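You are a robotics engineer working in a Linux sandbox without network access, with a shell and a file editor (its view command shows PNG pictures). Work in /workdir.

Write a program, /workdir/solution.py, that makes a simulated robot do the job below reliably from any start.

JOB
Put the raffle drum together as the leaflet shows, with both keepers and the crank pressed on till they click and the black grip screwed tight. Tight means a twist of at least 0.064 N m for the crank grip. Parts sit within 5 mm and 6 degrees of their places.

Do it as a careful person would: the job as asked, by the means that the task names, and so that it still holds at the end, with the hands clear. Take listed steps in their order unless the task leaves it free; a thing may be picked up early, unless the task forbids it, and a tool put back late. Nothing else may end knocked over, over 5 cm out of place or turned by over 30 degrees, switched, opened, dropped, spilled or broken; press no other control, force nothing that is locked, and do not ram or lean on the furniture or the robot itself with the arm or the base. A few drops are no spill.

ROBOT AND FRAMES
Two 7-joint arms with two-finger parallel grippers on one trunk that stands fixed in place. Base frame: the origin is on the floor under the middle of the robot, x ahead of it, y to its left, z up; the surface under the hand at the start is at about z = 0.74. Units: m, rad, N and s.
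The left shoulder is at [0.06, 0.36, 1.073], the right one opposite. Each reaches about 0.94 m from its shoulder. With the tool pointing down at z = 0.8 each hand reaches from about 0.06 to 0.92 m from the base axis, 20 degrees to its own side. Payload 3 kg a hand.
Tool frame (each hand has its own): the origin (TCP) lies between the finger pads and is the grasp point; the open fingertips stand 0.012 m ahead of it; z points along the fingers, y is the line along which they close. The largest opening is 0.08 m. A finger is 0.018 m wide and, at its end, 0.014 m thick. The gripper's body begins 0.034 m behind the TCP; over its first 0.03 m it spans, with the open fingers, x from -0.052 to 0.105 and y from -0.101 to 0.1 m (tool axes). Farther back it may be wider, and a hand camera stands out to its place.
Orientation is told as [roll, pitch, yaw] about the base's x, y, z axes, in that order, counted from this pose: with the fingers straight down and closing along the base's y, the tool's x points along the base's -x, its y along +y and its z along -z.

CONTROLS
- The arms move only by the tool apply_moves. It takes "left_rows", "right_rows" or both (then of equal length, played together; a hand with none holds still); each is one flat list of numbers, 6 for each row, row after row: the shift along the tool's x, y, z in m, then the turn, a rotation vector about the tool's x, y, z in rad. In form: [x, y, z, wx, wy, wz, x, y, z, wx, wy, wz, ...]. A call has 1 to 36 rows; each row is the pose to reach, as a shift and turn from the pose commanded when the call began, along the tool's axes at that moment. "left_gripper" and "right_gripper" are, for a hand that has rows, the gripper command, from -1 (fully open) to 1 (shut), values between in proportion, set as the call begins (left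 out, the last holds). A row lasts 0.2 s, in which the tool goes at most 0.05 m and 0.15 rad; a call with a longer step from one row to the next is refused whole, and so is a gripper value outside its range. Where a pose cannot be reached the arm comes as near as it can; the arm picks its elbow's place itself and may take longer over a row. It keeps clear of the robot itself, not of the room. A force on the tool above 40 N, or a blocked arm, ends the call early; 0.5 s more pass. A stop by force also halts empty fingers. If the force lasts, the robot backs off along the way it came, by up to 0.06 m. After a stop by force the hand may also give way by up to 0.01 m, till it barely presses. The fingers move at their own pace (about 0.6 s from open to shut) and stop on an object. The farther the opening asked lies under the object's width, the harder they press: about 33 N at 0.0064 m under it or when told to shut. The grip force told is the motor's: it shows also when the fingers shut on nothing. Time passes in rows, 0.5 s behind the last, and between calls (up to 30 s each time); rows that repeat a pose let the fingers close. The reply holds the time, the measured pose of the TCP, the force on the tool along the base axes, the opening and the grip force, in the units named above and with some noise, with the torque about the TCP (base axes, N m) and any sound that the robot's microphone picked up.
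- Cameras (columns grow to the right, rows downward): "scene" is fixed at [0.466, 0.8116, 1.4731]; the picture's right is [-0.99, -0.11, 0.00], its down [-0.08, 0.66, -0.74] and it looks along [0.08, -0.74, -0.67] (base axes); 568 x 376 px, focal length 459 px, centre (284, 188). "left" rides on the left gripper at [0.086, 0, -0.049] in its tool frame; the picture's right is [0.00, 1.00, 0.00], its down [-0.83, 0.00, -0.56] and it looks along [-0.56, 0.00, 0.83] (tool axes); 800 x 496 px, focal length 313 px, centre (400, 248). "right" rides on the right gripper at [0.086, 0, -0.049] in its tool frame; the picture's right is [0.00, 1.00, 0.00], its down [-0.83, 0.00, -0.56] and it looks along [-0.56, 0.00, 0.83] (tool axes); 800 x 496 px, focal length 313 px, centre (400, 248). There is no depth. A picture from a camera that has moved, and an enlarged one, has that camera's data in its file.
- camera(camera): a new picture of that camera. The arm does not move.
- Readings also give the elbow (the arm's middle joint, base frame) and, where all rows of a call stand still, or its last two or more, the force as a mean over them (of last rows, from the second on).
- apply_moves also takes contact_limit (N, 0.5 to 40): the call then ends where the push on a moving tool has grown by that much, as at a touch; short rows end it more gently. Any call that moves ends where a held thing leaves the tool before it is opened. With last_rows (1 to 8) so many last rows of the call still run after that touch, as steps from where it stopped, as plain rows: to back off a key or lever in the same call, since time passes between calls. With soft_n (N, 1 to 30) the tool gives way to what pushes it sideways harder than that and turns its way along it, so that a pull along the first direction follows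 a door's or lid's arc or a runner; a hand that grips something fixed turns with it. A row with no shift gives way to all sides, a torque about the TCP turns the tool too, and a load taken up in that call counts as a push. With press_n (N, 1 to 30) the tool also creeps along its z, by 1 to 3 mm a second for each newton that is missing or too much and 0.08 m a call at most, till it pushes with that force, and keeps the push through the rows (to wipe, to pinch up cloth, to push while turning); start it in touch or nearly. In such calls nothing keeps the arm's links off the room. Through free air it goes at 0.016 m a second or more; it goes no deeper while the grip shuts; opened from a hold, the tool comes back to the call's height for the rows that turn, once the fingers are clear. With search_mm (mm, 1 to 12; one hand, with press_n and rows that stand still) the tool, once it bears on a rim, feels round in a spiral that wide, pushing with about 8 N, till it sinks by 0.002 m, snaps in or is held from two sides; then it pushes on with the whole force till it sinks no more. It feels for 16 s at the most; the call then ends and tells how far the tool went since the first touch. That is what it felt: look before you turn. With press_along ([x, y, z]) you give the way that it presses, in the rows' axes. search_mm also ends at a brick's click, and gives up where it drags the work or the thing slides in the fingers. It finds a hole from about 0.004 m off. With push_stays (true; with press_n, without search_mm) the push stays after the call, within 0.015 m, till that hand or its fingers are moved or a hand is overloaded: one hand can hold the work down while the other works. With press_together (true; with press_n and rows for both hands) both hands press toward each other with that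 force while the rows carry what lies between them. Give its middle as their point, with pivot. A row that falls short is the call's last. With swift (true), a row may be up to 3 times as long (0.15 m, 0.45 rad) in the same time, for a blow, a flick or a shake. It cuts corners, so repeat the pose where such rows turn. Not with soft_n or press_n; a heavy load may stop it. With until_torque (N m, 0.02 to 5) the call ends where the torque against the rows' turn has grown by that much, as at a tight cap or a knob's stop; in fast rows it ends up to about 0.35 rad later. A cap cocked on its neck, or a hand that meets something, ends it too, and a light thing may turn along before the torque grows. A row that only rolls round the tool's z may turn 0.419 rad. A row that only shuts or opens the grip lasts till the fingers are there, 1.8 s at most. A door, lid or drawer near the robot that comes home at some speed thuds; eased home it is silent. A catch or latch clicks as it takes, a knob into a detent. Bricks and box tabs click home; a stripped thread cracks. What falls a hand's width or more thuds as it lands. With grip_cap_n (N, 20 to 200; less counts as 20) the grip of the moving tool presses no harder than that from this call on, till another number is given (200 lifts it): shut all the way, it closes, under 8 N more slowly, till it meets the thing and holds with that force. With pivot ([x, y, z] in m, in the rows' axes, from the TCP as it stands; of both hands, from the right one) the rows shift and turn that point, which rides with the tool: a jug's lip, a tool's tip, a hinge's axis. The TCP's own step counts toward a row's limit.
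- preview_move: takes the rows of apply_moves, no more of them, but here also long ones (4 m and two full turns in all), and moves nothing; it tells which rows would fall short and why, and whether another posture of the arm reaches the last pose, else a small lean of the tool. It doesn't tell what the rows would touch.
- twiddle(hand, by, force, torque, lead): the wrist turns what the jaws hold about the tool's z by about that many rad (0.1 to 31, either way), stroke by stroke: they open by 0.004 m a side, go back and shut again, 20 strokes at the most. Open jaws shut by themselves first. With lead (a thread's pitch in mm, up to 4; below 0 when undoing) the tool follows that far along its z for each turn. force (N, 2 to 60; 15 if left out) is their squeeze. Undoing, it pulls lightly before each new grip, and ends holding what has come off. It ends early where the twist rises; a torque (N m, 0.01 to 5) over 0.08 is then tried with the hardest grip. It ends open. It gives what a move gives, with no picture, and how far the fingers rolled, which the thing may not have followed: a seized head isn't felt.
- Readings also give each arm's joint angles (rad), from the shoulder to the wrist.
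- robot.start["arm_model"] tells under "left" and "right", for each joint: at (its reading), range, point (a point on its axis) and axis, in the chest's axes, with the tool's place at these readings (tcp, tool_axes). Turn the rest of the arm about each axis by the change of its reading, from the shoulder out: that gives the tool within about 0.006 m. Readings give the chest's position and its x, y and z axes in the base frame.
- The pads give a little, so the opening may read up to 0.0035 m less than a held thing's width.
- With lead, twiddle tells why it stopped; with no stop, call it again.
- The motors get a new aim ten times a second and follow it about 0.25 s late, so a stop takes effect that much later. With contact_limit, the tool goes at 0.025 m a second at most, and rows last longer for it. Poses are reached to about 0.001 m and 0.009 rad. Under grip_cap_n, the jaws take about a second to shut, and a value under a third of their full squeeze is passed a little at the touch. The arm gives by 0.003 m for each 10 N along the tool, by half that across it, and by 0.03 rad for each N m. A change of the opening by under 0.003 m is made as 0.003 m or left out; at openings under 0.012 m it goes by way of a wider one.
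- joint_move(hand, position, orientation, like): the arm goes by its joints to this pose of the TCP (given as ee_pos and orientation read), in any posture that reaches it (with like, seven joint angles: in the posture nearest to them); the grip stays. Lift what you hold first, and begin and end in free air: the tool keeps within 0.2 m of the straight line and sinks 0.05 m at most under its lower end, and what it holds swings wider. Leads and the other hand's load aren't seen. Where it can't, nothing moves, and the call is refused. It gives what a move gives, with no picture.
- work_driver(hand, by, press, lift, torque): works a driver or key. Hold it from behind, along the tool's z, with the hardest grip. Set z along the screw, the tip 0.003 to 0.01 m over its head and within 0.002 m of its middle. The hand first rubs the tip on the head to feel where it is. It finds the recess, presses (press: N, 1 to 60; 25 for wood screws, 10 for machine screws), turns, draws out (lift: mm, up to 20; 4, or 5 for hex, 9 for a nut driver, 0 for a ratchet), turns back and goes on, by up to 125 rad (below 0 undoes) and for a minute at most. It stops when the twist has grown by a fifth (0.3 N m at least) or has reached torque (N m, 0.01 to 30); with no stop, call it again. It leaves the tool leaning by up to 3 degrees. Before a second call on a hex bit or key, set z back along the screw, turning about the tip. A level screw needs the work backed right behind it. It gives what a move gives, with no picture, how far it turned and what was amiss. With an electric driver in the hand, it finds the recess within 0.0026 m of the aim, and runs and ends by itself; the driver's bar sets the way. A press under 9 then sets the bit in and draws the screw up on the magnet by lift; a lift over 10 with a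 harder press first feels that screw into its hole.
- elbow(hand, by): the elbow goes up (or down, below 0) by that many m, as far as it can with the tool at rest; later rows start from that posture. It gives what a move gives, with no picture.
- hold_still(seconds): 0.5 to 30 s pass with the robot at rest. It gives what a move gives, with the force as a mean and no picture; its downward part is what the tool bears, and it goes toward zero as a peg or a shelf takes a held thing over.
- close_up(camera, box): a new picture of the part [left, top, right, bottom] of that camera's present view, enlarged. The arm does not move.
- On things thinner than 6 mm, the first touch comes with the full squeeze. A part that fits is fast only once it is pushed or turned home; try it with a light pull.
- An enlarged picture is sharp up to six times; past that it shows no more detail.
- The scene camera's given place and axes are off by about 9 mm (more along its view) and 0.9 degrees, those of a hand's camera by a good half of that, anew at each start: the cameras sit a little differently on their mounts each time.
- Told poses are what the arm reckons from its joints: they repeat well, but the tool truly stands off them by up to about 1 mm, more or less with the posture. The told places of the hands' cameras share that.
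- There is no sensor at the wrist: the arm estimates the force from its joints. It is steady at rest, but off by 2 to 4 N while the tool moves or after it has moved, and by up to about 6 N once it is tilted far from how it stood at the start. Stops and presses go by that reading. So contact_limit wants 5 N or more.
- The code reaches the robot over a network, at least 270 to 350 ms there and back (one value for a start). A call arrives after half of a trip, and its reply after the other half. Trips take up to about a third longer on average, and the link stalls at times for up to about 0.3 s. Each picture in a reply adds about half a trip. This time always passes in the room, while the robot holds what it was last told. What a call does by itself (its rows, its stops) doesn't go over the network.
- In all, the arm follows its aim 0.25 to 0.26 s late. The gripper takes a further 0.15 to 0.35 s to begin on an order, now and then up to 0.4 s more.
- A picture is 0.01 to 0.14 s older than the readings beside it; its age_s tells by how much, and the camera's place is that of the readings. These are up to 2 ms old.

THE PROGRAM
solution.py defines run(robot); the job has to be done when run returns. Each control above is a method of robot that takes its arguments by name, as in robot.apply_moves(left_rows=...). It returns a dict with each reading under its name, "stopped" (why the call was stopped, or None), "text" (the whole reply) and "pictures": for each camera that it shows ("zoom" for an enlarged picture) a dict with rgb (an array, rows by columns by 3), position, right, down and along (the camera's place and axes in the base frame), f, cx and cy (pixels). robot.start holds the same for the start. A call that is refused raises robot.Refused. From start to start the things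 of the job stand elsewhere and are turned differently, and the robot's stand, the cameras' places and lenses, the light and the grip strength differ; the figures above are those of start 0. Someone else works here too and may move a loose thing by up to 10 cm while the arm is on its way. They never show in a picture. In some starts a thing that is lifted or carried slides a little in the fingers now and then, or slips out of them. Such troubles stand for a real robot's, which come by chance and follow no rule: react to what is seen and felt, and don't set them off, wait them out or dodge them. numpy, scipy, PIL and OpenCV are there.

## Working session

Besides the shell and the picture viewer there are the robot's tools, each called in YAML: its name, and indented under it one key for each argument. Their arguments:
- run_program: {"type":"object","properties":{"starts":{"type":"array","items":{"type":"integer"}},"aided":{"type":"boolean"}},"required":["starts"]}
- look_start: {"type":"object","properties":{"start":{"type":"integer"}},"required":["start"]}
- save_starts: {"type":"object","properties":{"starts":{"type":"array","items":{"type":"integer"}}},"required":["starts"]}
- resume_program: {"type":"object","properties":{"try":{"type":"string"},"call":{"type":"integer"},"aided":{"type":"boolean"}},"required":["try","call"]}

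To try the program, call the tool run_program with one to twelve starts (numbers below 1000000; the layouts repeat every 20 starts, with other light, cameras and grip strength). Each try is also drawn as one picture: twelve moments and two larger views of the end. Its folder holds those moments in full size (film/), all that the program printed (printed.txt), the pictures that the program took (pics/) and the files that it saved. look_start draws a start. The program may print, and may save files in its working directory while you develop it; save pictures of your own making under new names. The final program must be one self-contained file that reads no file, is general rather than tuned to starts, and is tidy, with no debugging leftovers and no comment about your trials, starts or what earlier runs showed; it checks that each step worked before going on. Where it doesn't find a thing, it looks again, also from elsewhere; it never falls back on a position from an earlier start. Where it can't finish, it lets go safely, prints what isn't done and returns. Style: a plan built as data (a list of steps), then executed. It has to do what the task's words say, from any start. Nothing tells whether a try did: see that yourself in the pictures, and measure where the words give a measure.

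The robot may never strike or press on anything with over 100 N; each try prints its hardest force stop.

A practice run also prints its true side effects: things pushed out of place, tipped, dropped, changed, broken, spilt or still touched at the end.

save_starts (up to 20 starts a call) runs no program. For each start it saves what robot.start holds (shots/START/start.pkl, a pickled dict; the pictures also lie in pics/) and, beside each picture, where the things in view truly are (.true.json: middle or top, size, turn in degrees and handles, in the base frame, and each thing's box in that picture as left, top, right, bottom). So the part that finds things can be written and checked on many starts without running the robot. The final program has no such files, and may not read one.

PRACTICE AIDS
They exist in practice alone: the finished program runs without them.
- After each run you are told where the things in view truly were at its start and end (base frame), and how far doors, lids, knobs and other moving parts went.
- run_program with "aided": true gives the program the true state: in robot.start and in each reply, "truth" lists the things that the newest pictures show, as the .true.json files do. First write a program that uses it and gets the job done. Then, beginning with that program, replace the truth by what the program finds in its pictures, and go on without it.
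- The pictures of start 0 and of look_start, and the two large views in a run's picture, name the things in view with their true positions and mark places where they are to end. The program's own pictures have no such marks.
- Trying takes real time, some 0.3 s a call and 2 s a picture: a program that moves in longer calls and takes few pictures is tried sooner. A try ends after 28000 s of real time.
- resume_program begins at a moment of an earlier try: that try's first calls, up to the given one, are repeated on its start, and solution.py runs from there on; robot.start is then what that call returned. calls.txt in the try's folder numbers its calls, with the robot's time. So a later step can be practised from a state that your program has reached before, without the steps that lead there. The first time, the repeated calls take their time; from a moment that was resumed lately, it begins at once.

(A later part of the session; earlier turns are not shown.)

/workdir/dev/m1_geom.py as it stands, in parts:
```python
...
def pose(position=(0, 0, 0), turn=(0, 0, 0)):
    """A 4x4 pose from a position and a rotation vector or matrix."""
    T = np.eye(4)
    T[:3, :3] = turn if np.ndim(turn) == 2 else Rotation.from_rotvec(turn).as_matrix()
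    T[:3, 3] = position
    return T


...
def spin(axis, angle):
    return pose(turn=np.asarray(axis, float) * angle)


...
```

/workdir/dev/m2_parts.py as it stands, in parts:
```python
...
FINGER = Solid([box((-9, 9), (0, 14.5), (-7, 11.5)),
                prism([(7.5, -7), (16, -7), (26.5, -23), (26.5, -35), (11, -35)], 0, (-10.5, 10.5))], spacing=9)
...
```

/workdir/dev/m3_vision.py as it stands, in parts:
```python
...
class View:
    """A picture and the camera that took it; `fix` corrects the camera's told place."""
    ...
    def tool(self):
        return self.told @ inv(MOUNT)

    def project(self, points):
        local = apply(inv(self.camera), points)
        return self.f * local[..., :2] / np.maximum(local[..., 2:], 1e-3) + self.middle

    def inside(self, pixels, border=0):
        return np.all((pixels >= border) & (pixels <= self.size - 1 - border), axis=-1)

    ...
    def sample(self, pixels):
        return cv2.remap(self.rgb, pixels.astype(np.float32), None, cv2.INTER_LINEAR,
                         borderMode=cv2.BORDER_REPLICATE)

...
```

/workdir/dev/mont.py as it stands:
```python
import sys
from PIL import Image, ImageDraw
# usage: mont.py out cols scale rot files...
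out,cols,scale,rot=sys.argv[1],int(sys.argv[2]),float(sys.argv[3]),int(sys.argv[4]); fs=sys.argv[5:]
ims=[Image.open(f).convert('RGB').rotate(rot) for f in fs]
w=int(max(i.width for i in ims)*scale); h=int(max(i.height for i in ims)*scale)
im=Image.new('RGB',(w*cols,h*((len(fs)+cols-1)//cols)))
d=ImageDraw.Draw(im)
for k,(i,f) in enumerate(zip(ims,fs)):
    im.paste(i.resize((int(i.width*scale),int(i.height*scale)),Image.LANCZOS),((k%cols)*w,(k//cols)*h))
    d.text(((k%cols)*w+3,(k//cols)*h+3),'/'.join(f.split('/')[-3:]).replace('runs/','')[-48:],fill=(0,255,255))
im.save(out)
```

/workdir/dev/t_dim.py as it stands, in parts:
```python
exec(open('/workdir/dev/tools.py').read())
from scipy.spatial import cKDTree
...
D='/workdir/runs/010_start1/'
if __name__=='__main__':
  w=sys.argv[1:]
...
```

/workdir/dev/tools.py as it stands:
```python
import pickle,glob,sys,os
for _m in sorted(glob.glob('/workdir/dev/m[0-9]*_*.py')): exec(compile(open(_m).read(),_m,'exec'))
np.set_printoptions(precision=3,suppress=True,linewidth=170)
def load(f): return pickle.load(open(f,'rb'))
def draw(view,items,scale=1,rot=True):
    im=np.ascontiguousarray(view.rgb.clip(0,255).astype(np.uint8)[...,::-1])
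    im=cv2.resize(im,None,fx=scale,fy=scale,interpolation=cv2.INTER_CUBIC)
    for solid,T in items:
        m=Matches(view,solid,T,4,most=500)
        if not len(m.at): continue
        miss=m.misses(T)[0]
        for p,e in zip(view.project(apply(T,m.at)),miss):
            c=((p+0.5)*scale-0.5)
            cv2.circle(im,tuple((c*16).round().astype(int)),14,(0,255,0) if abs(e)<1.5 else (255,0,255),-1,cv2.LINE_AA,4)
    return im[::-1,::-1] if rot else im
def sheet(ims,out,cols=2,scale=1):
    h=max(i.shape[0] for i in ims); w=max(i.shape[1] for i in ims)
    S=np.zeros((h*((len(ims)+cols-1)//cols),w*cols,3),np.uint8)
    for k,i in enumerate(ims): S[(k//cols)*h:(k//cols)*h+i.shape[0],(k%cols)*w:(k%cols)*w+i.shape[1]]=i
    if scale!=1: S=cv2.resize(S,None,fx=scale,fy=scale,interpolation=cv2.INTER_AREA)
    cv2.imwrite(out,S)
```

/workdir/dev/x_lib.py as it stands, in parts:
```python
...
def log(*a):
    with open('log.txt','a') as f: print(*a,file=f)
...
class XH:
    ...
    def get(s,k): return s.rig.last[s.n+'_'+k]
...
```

```bash
cd /workdir && python3 dev/mont.py pics/a.png 3 0.62 180 $(for s in 20 21 22 23 24 25; do echo runs/021_start$s/left0.png runs/021_start$s/left1.png; done | tr ' ' '\n' | head -12) && python3 dev/mont.py pics/b.png 3 0.62 180 $(for s in 20 21 22 23 24 25; do echo runs/021_start$s/right0.png runs/021_start$s/right1.png; done) && python3 dev/mont.py pics/c.png 4 0.7 0 $(for s in 0 1 2 3 4 5 6 7 8 9 10 11 12 13 14 15 16 17 18 19; do ls shots/$s/pics/*scene.png; done); ls runs/021_start20 runs/021_start20/pics; cat dev/x14.py
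```

```text
runs/021_start20:
calls.txt
film
film.png
left0.pkl
left0.png
left1.pkl
left1.png
log.txt
pics
printed.txt
right0.pkl
right0.png
right1.pkl
right1.png
solution.py
truth.pkl

runs/021_start20/pics:
000_left.json
000_left.png
000_right.json
000_right.png
000_scene.json
000_scene.png
003_left.json
003_left.png
007_left.json
007_left.png
008_zoom.json
008_zoom.png
009_zoom.json
009_zoom.png
010_left.json
010_left.png
013_right.json
013_right.png
016_right.json
016_right.png
017_zoom.json
017_zoom.png
019_zoom.json
019_zoom.png
020_right.json
020_right.png
def run(robot):
    g=XR(robot); L,R=g.L,g.R; T=[]
    for h,s in ((L,1),(R,-1)):
        h.go(pose((0.36,0.05+0.2*s,1.15))@DOWN)
    for h,s in ((L,1),(R,-1)):
        h.view(h.n+'0'); h.go(pose((0.6,0.05+0.2*s,1.14),Y*25*DEG)@DOWN); h.cal(); h.view(h.n+'1'); h.still(); T+=g.last['truth']
    pickle.dump(T,open('truth.pkl','wb'))
```

View /workdir/pics/a.png

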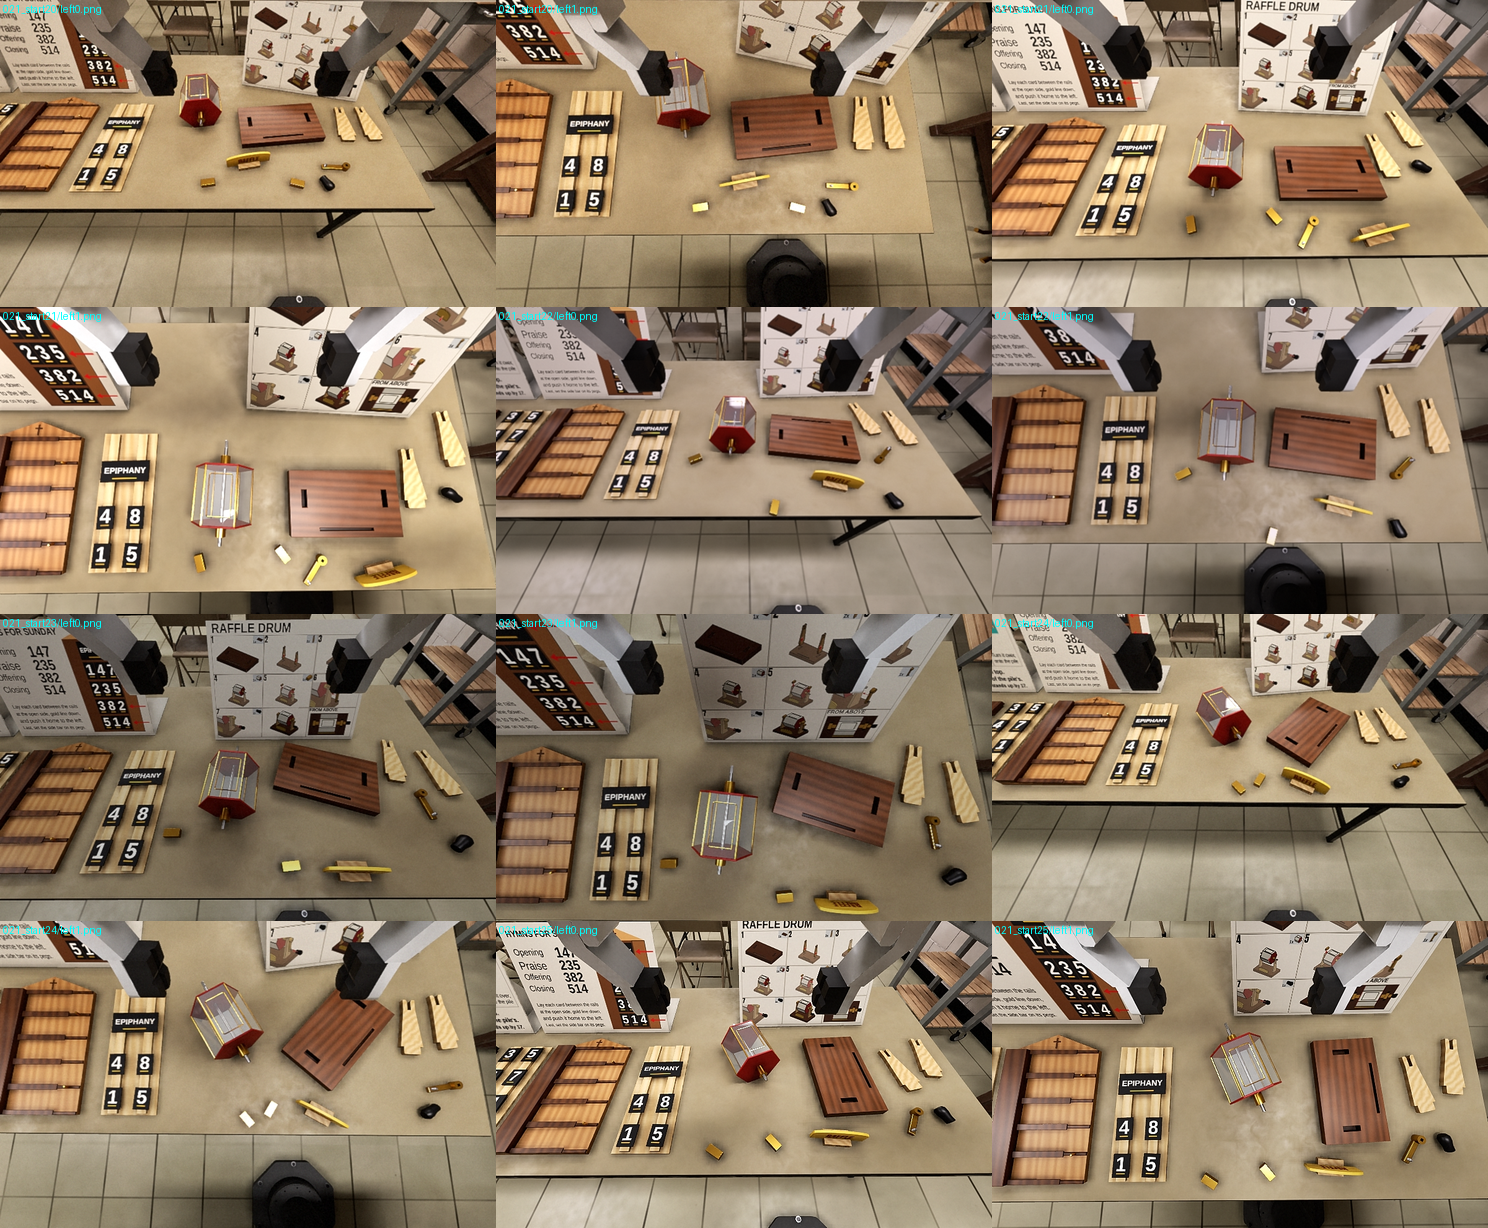

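View /workdir/pics/b.png

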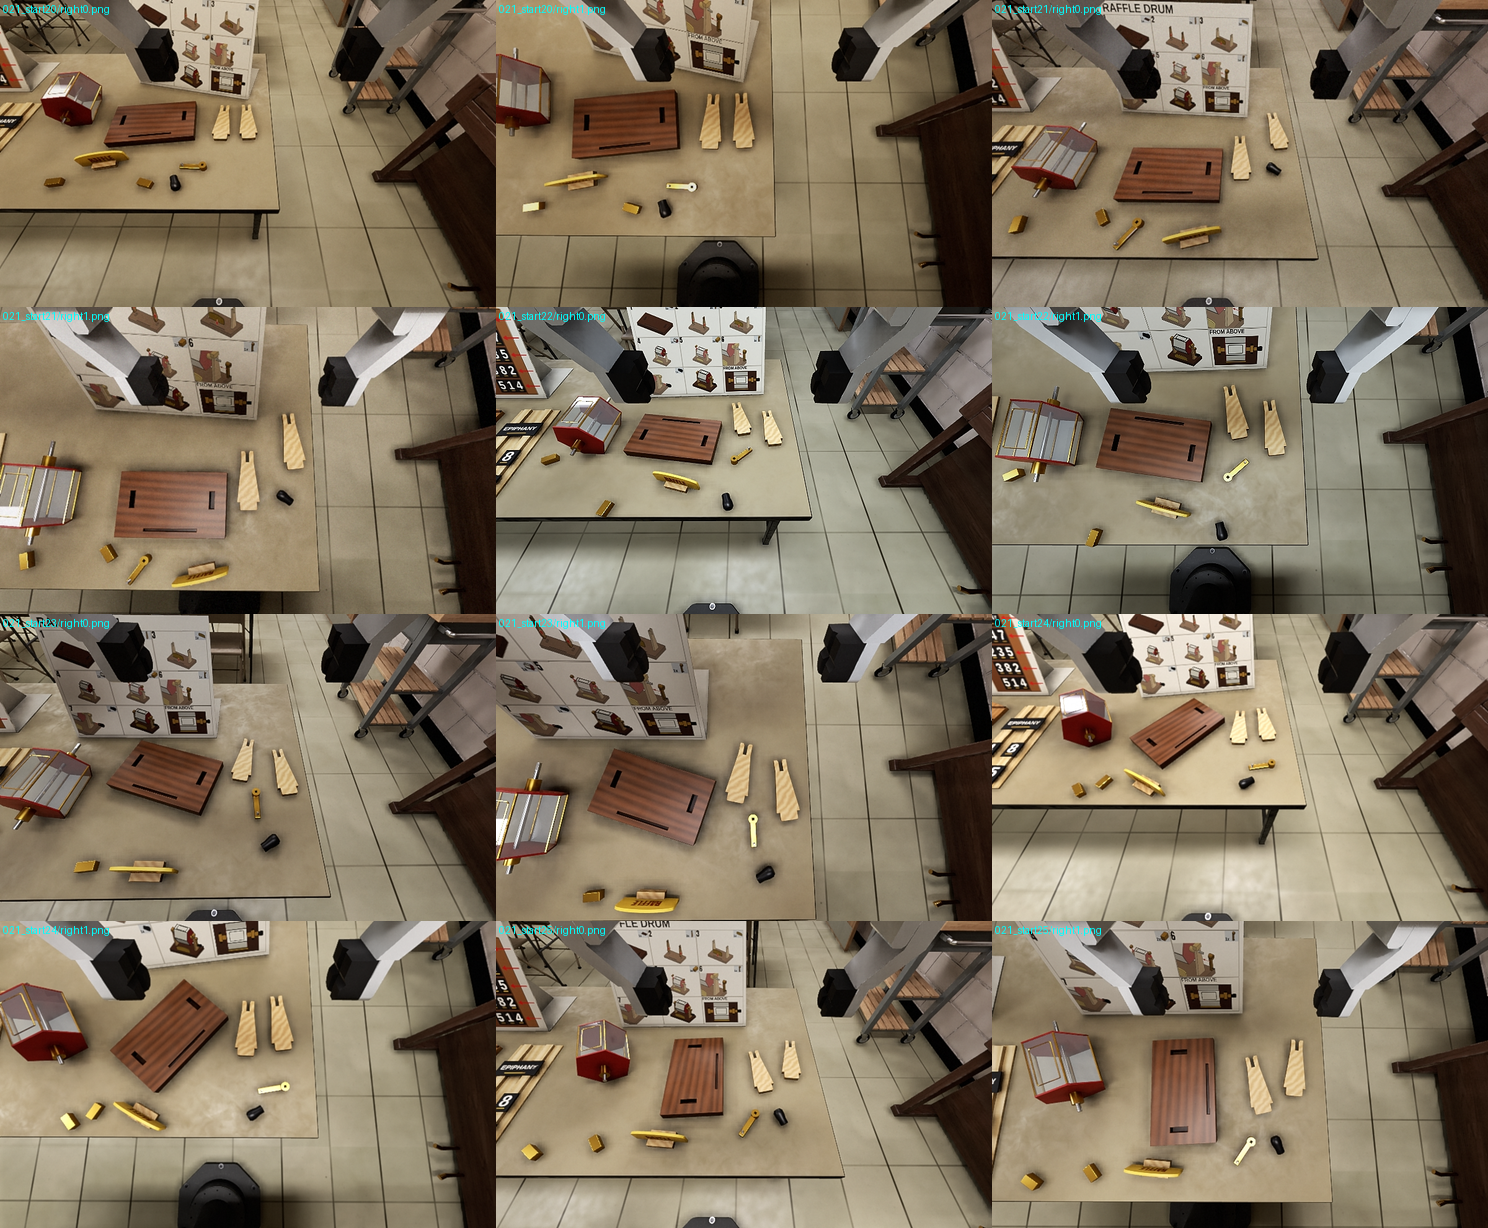

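View /workdir/pics/c.png

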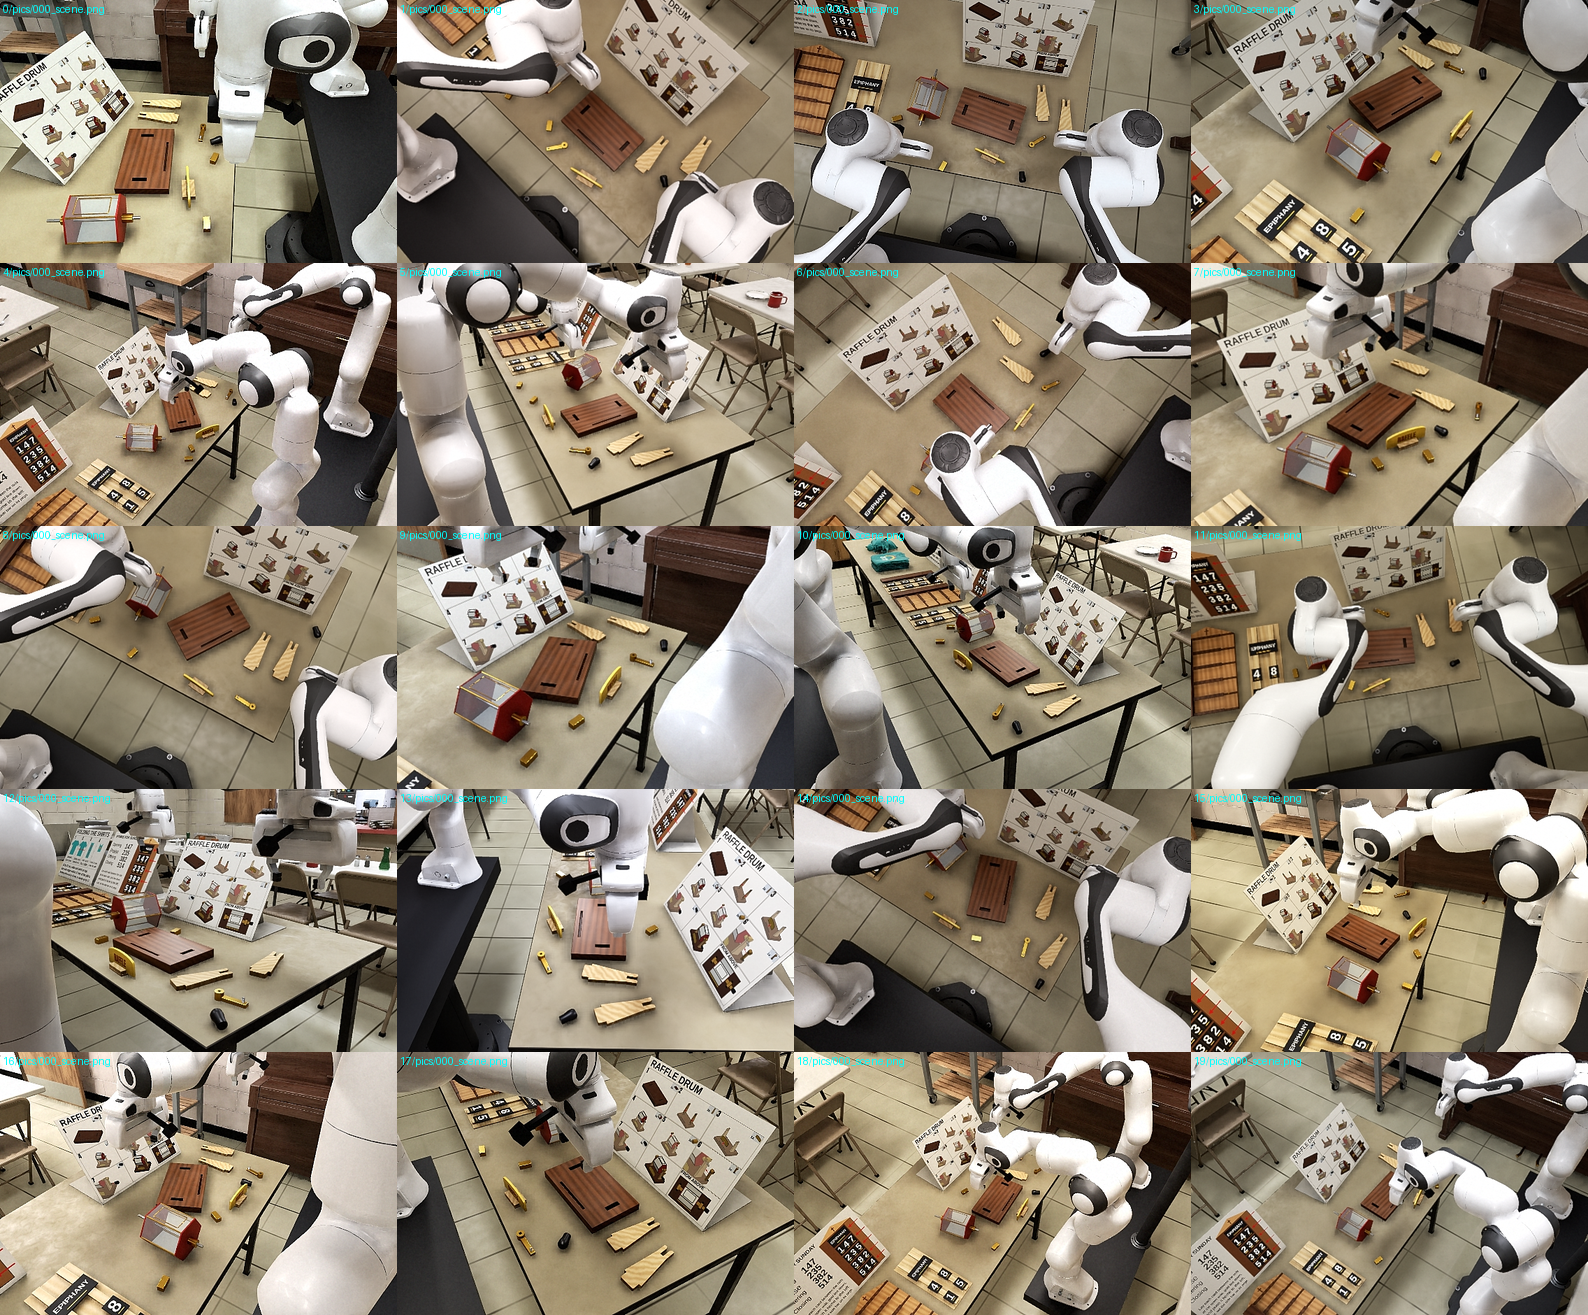

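```bash
cd /workdir && cat > dev/t_sv.py <<'EOF'
exec(open('/workdir/dev/tools.py').read())
def rdir(s): return glob.glob(f'/workdir/runs/02[12]_start{s}')[0]
def sv(s,names=('left0','left1','right0','right1')):
    out=[]
    for n in names:
        p=load(f'{rdir(s)}/{n}.pkl'); fix=load(f'{rdir(s)}/{n[:-1]}1.pkl')['fix']
        v=View(p,fix); v.screens=[(FINGER,v.tool@spin(Z,a)@pose((0,0.04,0))) for a in (0,np.pi)]
        out.append(v)
    return out
def truth(s):
    T={}
    for t in load(f'{rdir(s)}/truth.pkl'):
        k=(t['name'],tuple(np.round(t['centre'],2)))
        T[k]=t
    return list(T.values())
def ortho(v,z=0.74,res=0.0025):
    xs=np.arange(1.1,0.2,-res); ys=np.arange(0.6,-0.55,-res)
    P=np.stack(np.broadcast_arrays(xs[:,None],ys[None,:],z),-1)
    px=v.project(P); return v.sample(px)*v.inside(px)[...,None]
if __name__=='__main__':
    ims=[]
    for s in range(20,40):
        V=sv(s); a=ortho(V[1]); b=ortho(V[3]); a[:,270:]=b[:,270:]
        im=np.ascontiguousarray(a.clip(0,255).astype(np.uint8)[...,::-1]); cv2.putText(im,str(s-20),(5,20),0,0.7,(255,255,0),2); ims.append(im)
    sheet(ims,'pics/a.png',4,0.9)
    for t in truth(23): print(t)
    os.system("cat runs/02[12]_*/log.txt | grep cal | cut -c1-150 | awk '{print $3,$4}' | sort | head -8")
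EOF
python3 dev/t_sv.py; python3 - <<'EOF'
import json,glob
for f in sorted(glob.glob('/workdir/shots/12/pics/*scene*.true.json')):
    d=json.load(open(f))
    for t in (d if isinstance(d,list) else d.get('things',d)): print(t)
EOF
```

```text
0.5230414746543779 0.39400921658986177
0.967741935483871 0.9930875576036866
0.9700460829493087 0.988479262672811
0.9723502304147466 0.9769585253456221
0.9769585253456221 0.9493087557603687
0.9838709677419355 0.9861751152073732
0.9838709677419355 0.9930875576036866
0.9838709677419355 0.9953917050691244
{'name': 'raffle base', 'centre': [0.544, 0.048, 0.753], 'size': [0.25, 0.15, 0.026], 'yaw': -108.0, 'tilt': 0, 'foot_top_z': [0.74, 0.766]}
{'name': 'forked post', 'centre': [0.599, -0.152, 0.746], 'size': [0.012, 0.054, 0.143], 'yaw': -11.0, 'tilt': 90, 'foot_top_z': [0.74, 0.752]}
{'name': 'forked post', 'centre': [0.559, -0.256, 0.746], 'size': [0.012, 0.054, 0.143], 'yaw': 8.0, 'tilt': 90, 'foot_top_z': [0.74, 0.752]}
{'name': 'ticket drum', 'centre': [0.502, 0.292, 0.795], 'size': [0.11, 0.127, 0.223], 'yaw': 174.0, 'tilt': 90, 'foot_top_z': [0.74, 0.85]}
{'name': 'raffle sign', 'centre': [0.32, 0.041, 0.768], 'size': [0.12, 0.006, 0.046], 'yaw': -92.0, 'tilt': 0, 'foot_top_z': [0.745, 0.791]}
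{'name': 'brass keeper', 'centre': [0.397, 0.425, 0.748], 'size': [0.018, 0.036, 0.016], 'yaw': 1.0, 'tilt': 0, 'foot_top_z': [0.74, 0.756]}
{'name': 'brass keeper', 'centre': [0.329, 0.166, 0.748], 'size': [0.018, 0.036, 0.016], 'yaw': 5.0, 'tilt': 0, 'foot_top_z': [0.74, 0.756]}
{'name': 'drum crank', 'centre': [0.464, -0.181, 0.75], 'size': [0.074, 0.02, 0.02], 'yaw': -178.0, 'tilt': 0, 'foot_top_z': [0.74, 0.76]}
{'name': 'crank grip', 'centre': [0.372, -0.207, 0.752], 'size': [0.025, 0.025, 0.04], 'yaw': -166.0, 'tilt': 82, 'foot_top_z': [0.733, 0.771]}
{'name': 'leaflet', 'centre': [0.778, 0.143, 0.873], 'size': [0.42, 0.193, 0.265], 'yaw': -90.0, 'tilt': 0, 'foot_top_z': [0.74, 1.005]}
{'name': 'sign rest', 'centre': [0.32, 0.041, 0.747], 'size': [0.06, 0.036, 0.014], 'yaw': -92.0, 'tilt': 0, 'foot_top_z': [0.74, 0.754]}
{'name': 'raffle base', 'centre': [0.512, -0.037, 0.753], 'size': [0.25, 0.15, 0.026], 'yaw': -87.0, 'tilt': 0, 'foot_top_z': [0.74, 0.766], 'box': [161, 198, 306, 265]}
{'name': 'forked post', 'centre': [0.48, -0.237, 0.746], 'size': [0.012, 0.054, 0.143], 'yaw': -16.0, 'tilt': 90, 'foot_top_z': [0.74, 0.752], 'box': [243, 256, 333, 289]}
{'name': 'forked post', 'centre': [0.657, -0.285, 0.746], 'size': [0.012, 0.054, 0.143], 'yaw': 16.0, 'tilt': 90, 'foot_top_z': [0.74, 0.752], 'box': [357, 232, 406, 271]}
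{'name': 'ticket drum', 'centre': [0.582, 0.186, 0.795], 'size': [0.11, 0.127, 0.223], 'yaw': 173.0, 'tilt': 90, 'foot_top_z': [0.74, 0.85], 'box': [150, 146, 241, 208]}
{'name': 'raffle sign', 'centre': [0.371, -0.067, 0.768], 'size': [0.12, 0.006, 0.046], 'yaw': -92.0, 'tilt': 0, 'foot_top_z': [0.745, 0.791], 'box': [155, 226, 194, 269]}
{'name': 'brass keeper', 'centre': [0.629, 0.052, 0.748], 'size': [0.018, 0.036, 0.016], 'yaw': 112.0, 'tilt': 0, 'foot_top_z': [0.74, 0.756], 'box': [243, 199, 259, 209]}
{'name': 'brass keeper', 'centre': [0.426, 0.141, 0.748], 'size': [0.018, 0.036, 0.016], 'yaw': 98.0, 'tilt': 0, 'foot_top_z': [0.74, 0.756], 'box': [135, 209, 155, 222]}
{'name': 'drum crank', 'centre': [0.459, -0.345, 0.75], 'size': [0.074, 0.02, 0.02], 'yaw': -75.0, 'tilt': 0, 'foot_top_z': [0.74, 0.76], 'box': [307, 285, 356, 314]}
{'name': 'crank grip', 'centre': [0.386, -0.385, 0.752], 'size': [0.025, 0.025, 0.04], 'yaw': -115.0, 'tilt': 84, 'foot_top_z': [0.738, 0.767], 'box': [300, 313, 326, 345]}
{'name': 'leaflet', 'centre': [0.833, 0.067, 0.873], 'size': [0.42, 0.193, 0.265], 'yaw': -86.0, 'tilt': 0, 'foot_top_z': [0.74, 1.005], 'box': [230, 71, 410, 219]}
{'name': 'number card', 'centre': [0.488, 0.401, 0.754], 'size': [0.038, 0.052, 0.003], 'yaw': -89.0, 'tilt': 0, 'foot_top_z': [0.753, 0.756], 'box': [105, 176, 132, 184]}
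{'name': 'heading card', 'centre': [0.595, 0.435, 0.754], 'size': [0.114, 0.052, 0.003], 'yaw': -89.0, 'tilt': 0, 'foot_top_z': [0.753, 0.756], 'box': [132, 164, 159, 177]}
{'name': 'card rest', 'centre': [0.529, 0.435, 0.746], 'size': [0.132, 0.324, 0.013], 'yaw': -90.0, 'tilt': 0, 'foot_top_z': [0.74, 0.753], 'box': [74, 163, 196, 199]}
{'name': 'number card', 'centre': [0.406, 0.401, 0.754], 'size': [0.038, 0.052, 0.003], 'yaw': -92.0, 'tilt': 0, 'foot_top_z': [0.753, 0.756], 'box': [75, 182, 100, 191]}
{'name': 'sign rest', 'centre': [0.371, -0.067, 0.747], 'size': [0.06, 0.036, 0.014], 'yaw': -92.0, 'tilt': 0, 'foot_top_z': [0.74, 0.754], 'box': [156, 247, 183, 269]}
{'name': 'number card', 'centre': [0.488, 0.469, 0.754], 'size': [0.038, 0.052, 0.003], 'yaw': -88.0, 'tilt': 0, 'foot_top_z': [0.753, 0.756], 'box': [94, 171, 120, 178]}
```

View /workdir/pics/a.png

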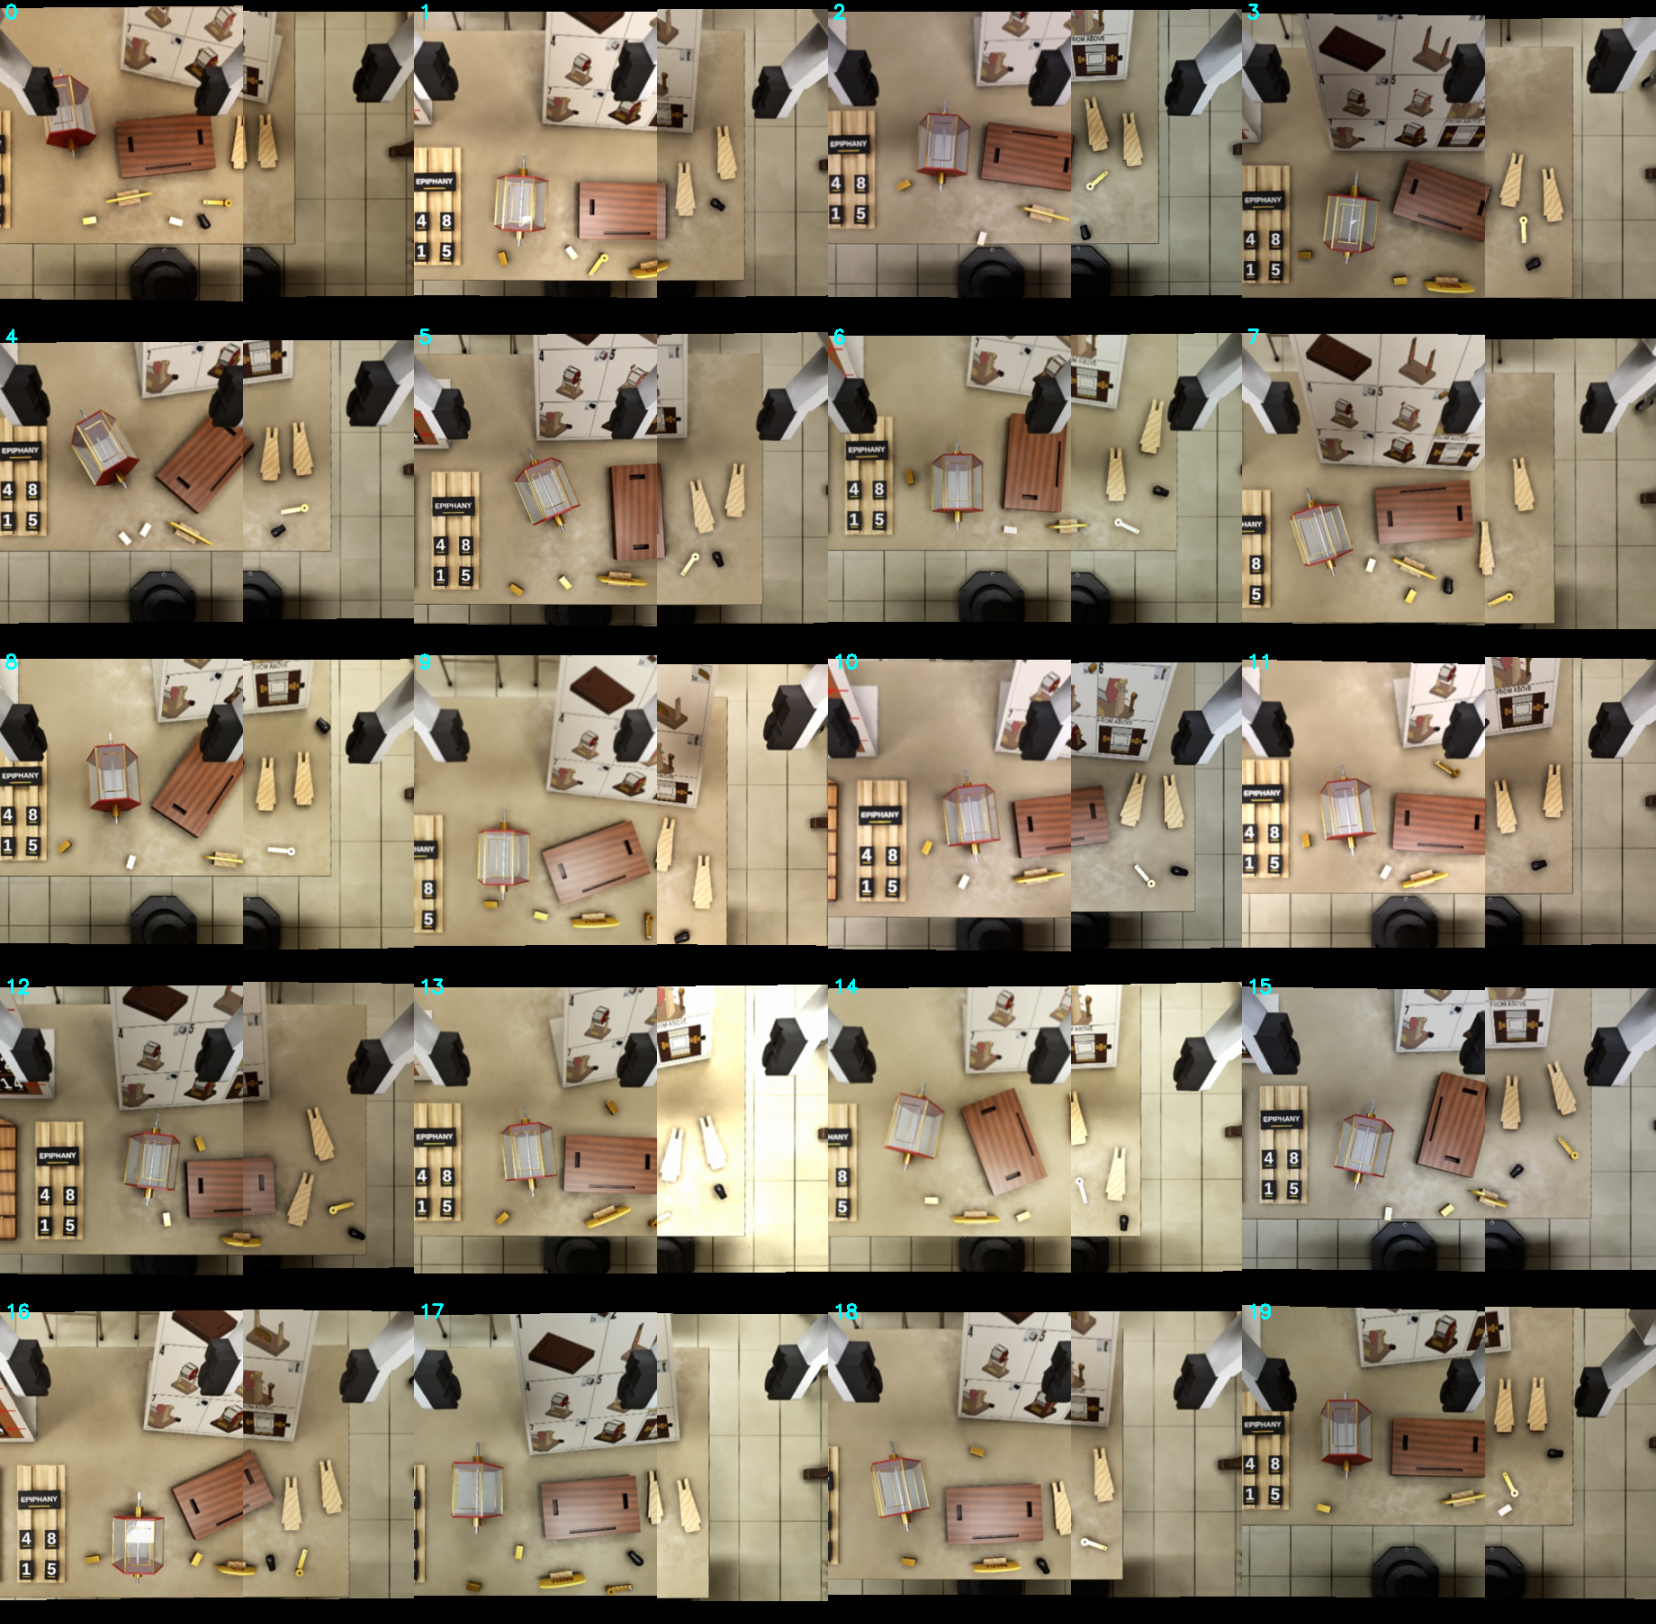

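```bash
cd /workdir && grep -H cal runs/02[12]_*/log.txt | cut -c1-170 | awk '{printf "%s %s %.2f %.2f %s %s %s %s %s %s\n",$1,$2,$3,$4,$5,$6,$7,$8,$9,$10}'; ls runs/022_start33/pics
```

```text
runs/021_start20/log.txt:cal left 0.99 0.99 [-1e-05, 0.00066, -0.01302, -0.00122, -0.00938, 0.00092]
runs/021_start20/log.txt:cal right 0.98 0.99 [0.0036, -0.00221, 0.00149, -0.00356, 0.009, -0.00153]
runs/021_start21/log.txt:cal left 0.99 0.99 [-0.00373, -0.00349, 0.00166, -0.00681, -0.01014, 0.00364]
runs/021_start21/log.txt:cal right 0.99 0.98 [-0.00327, 0.00491, -0.00369, -0.00064, 0.00546, -0.00517]
runs/021_start22/log.txt:cal left 1.00 1.00 [-0.00053, -0.00143, -0.00075, -0.00277, -0.00136, 0.00294]
runs/021_start22/log.txt:cal right 1.00 0.98 [-0.00579, 0.00512, 0.0006, 0.00325, 6e-05, -0.00117]
runs/021_start23/log.txt:cal left 1.00 0.99 [-0.00102, -0.00202, 0.00193, 0.00408, 0.00604, 0.00436]
runs/021_start23/log.txt:cal right 1.00 0.99 [-0.00421, -0.00445, 0.00772, 0.00909, -0.00876, 0.00134]
runs/021_start24/log.txt:cal left 0.99 0.99 [0.0021, -0.00135, 0.00603, 0.00619, -0.00083, -0.00912]
runs/021_start24/log.txt:cal right 1.00 0.99 [-0.0045, 0.00107, 0.01198, -3e-05, 0.00069, 8e-05]
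runs/021_start25/log.txt:cal left 0.98 0.95 [-0.00084, 0.00062, -0.0094, 0.00183, -0.00531, 0.00362]
runs/021_start25/log.txt:cal right 0.97 0.98 [0.00056, 0.00245, -0.00705, 0.00406, -0.00304, -0.00889]
runs/021_start26/log.txt:cal left 0.97 0.99 [-0.00226, 0.00014, -0.0018, 0.00065, 0.0015, 5e-05]
runs/021_start26/log.txt:cal right 0.98 1.00 [-0.00246, -0.00287, -0.00471, -0.004, -0.0015, -0.01005]
runs/021_start27/log.txt:cal left 0.99 0.99 [0.00189, -0.00194, -0.00799, -0.00072, -0.00634, 0.01114]
runs/021_start27/log.txt:cal right 1.00 1.00 [-0.00142, -0.00347, -0.01058, 0.00845, 0.00083, 0.00127]
runs/021_start28/log.txt:cal left 1.00 0.99 [-0.00231, 0.00305, 0.00267, -0.00778, -0.00026, -0.00112]
runs/021_start28/log.txt:cal right 1.00 1.00 [0.00332, 0.00059, -0.00721, -0.00025, 0.00424, -0.01135]
runs/021_start29/log.txt:cal left 1.00 0.99 [0.00092, 0.00086, -0.0053, -0.01122, -0.00136, -0.00174]
runs/021_start29/log.txt:cal right 1.00 1.00 [-0.00253, -0.00033, 0.00995, -0.00079, -0.00175, 0.00472]
runs/022_start30/log.txt:cal left 0.52 0.39 [-0.00047, -0.00406, -0.00947, -0.0025, -0.00346, 0.0066]
runs/022_start30/log.txt:cal right 0.99 0.98 [-0.00061, 0.00367, -0.00199, 0.00856, 0.00231, -0.00089]
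runs/022_start31/log.txt:cal left 0.98 0.99 [0.00011, 5e-05, -0.0016, 0.00541, 0.00666, 0.00237]
runs/022_start31/log.txt:cal right 1.00 1.00 [0.00177, 0.00041, -0.00128, -0.00374, 0.00804, 0.0014]
runs/022_start32/log.txt:cal left 1.00 0.99 [-0.00214, -0.00257, -0.00644, 0.00271, -0.00709, -0.00169]
runs/022_start32/log.txt:cal right 0.97 0.99 [0.00144, 0.00665, 0.00101, -0.00508, 0.00792, -0.00429]
runs/022_start33/log.txt:cal left 1.00 0.99 [0.00203, 0.00184, -0.00255, 0.00858, -0.0014, -0.00455]
runs/022_start33/log.txt:cal right 1.00 0.99 [0.00147, -0.00329, -0.00077, 0.00118, -0.00283, -0.00287]
runs/022_start34/log.txt:cal left 1.00 1.00 [-0.00165, 0.00076, 0.00091, 0.0004, -0.01113, -0.00541]
runs/022_start34/log.txt:cal right 1.00 0.98 [0.00073, 0.00391, -0.00292, 0.00211, -0.00023, -0.01287]
runs/022_start35/log.txt:cal left 1.00 0.99 [0.0066, -0.00211, 0.00644, -0.00351, 0.0013, 0.013]
runs/022_start35/log.txt:cal right 1.00 0.98 [-0.00395, 0.00357, 0.00552, -0.0002, -0.00073, 0.00028]
runs/022_start36/log.txt:cal left 1.00 0.99 [-0.00111, -0.00773, -0.00381, -0.00281, 0.0029, -0.00777]
runs/022_start36/log.txt:cal right 1.00 0.99 [-0.00114, -0.00495, -0.0068, -0.0035, 0.00858, 0.00346]
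runs/022_start37/log.txt:cal left 0.99 0.99 [-0.00075, 0.00226, 0.0051, 0.00025, -0.00661, -0.00667]
runs/022_start37/log.txt:cal right 1.00 0.98 [0.00498, -0.00638, -0.00455, -0.00079, 0.00332, 0.00284]
runs/022_start38/log.txt:cal left 1.00 1.00 [0.00453, -0.00043, 0.00618, -0.00311, -0.00058, -0.00101]
runs/022_start38/log.txt:cal right 0.99 0.99 [0.00056, 0.00091, -0.00112, 0.00283, 0.00242, -0.00388]
runs/022_start39/log.txt:cal left 0.99 1.00 [-0.00015, 0.00084, -0.00538, -0.00192, 0.01069, 0.00688]
runs/022_start39/log.txt:cal right 1.00 0.98 [-0.00583, 0.00257, -0.0092, -0.00233, 0.00971, 0.00605]
000_left.json
000_left.png
000_right.json
000_right.png
000_scene.json
000_scene.png
003_left.json
003_left.png
007_left.json
007_left.png
008_zoom.json
008_zoom.png
009_zoom.json
009_zoom.png
010_left.json
010_left.png
013_right.json
013_right.png
016_right.json
016_right.png
017_zoom.json
017_zoom.png
019_zoom.json
019_zoom.png
020_right.json
020_right.png
```

```bash
cd /workdir && python3 dev/mont.py pics/a.png 2 0.9 180 runs/022_start30/pics/007_left.png runs/022_start30/pics/008_zoom.png runs/022_start33/pics/016_right.png runs/022_start33/pics/017_zoom.png runs/022_start33/pics/013_right.png shots/13/pics/000_right.png; cat runs/022_start30/pics/007_left.json; cat runs/022_start30/log.txt
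```

```text
{"position": [0.543, 0.2499, 1.2208], "right": [0.0013, 1.0, -0.0007], "down": [0.987, -0.0012, 0.1604], "along": [0.1604, -0.0008, -0.987], "f": 313.4, "cx": 400.0, "cy": 248.0, "age_s": 0.046}2.4 left go [-0.  -0.2 -0.2  0.  -4.   2. ] F [0.0, 0.3, 2.6] w 0.0801  
4.4 right go [ 0.3 -0.4  0.4 -0.  -7.  -0. ] F [0.8, 0.7, 0.1] w 0.0801  
6.8 left go [ 0.14  0.26 -0.66  0.02  2.54  0.99] F [-0.8, -0.1, 2.4] w 0.0801  
8.7 left go [-0.42 -0.1  -0.53 -0.85  1.67  1.81] F [1.2, 0.2, 0.3] w 0.0801  
   posture [0.08 0.27 0.11 1.49 0.05 1.81 0.19] [0.13 0.28 0.04 1.48 0.07 1.81 0.18]
cal left 0.5230414746543779 0.39400921658986177 [-0.00047, -0.00406, -0.00947, -0.0025, -0.00346, 0.0066]
12.4 left still {} [ 0.4  -0.    0.08 -0.   -2.   -0.  ] F [1.1, 0.2, 0.1] w 0.0801  
14.7 right go [-0.41  0.45  0.57  3.09 -0.18  0.47] F [-0.7, 0.5, 1.2] w 0.0801  
16.6 right go [-0.19 -0.1  -0.31  0.85  1.67 -1.81] F [0.3, 0.0, 0.9] w 0.0801  
cal right 0.9930875576036866 0.9815668202764977 [-0.00061, 0.00367, -0.00199, 0.00856, 0.00231, -0.00089]
20.2 right still {} [ 0.14  0.    0.18  1.58 -2.    0.91] F [0.3, -0.1, 1.0] w 0.0801  
```

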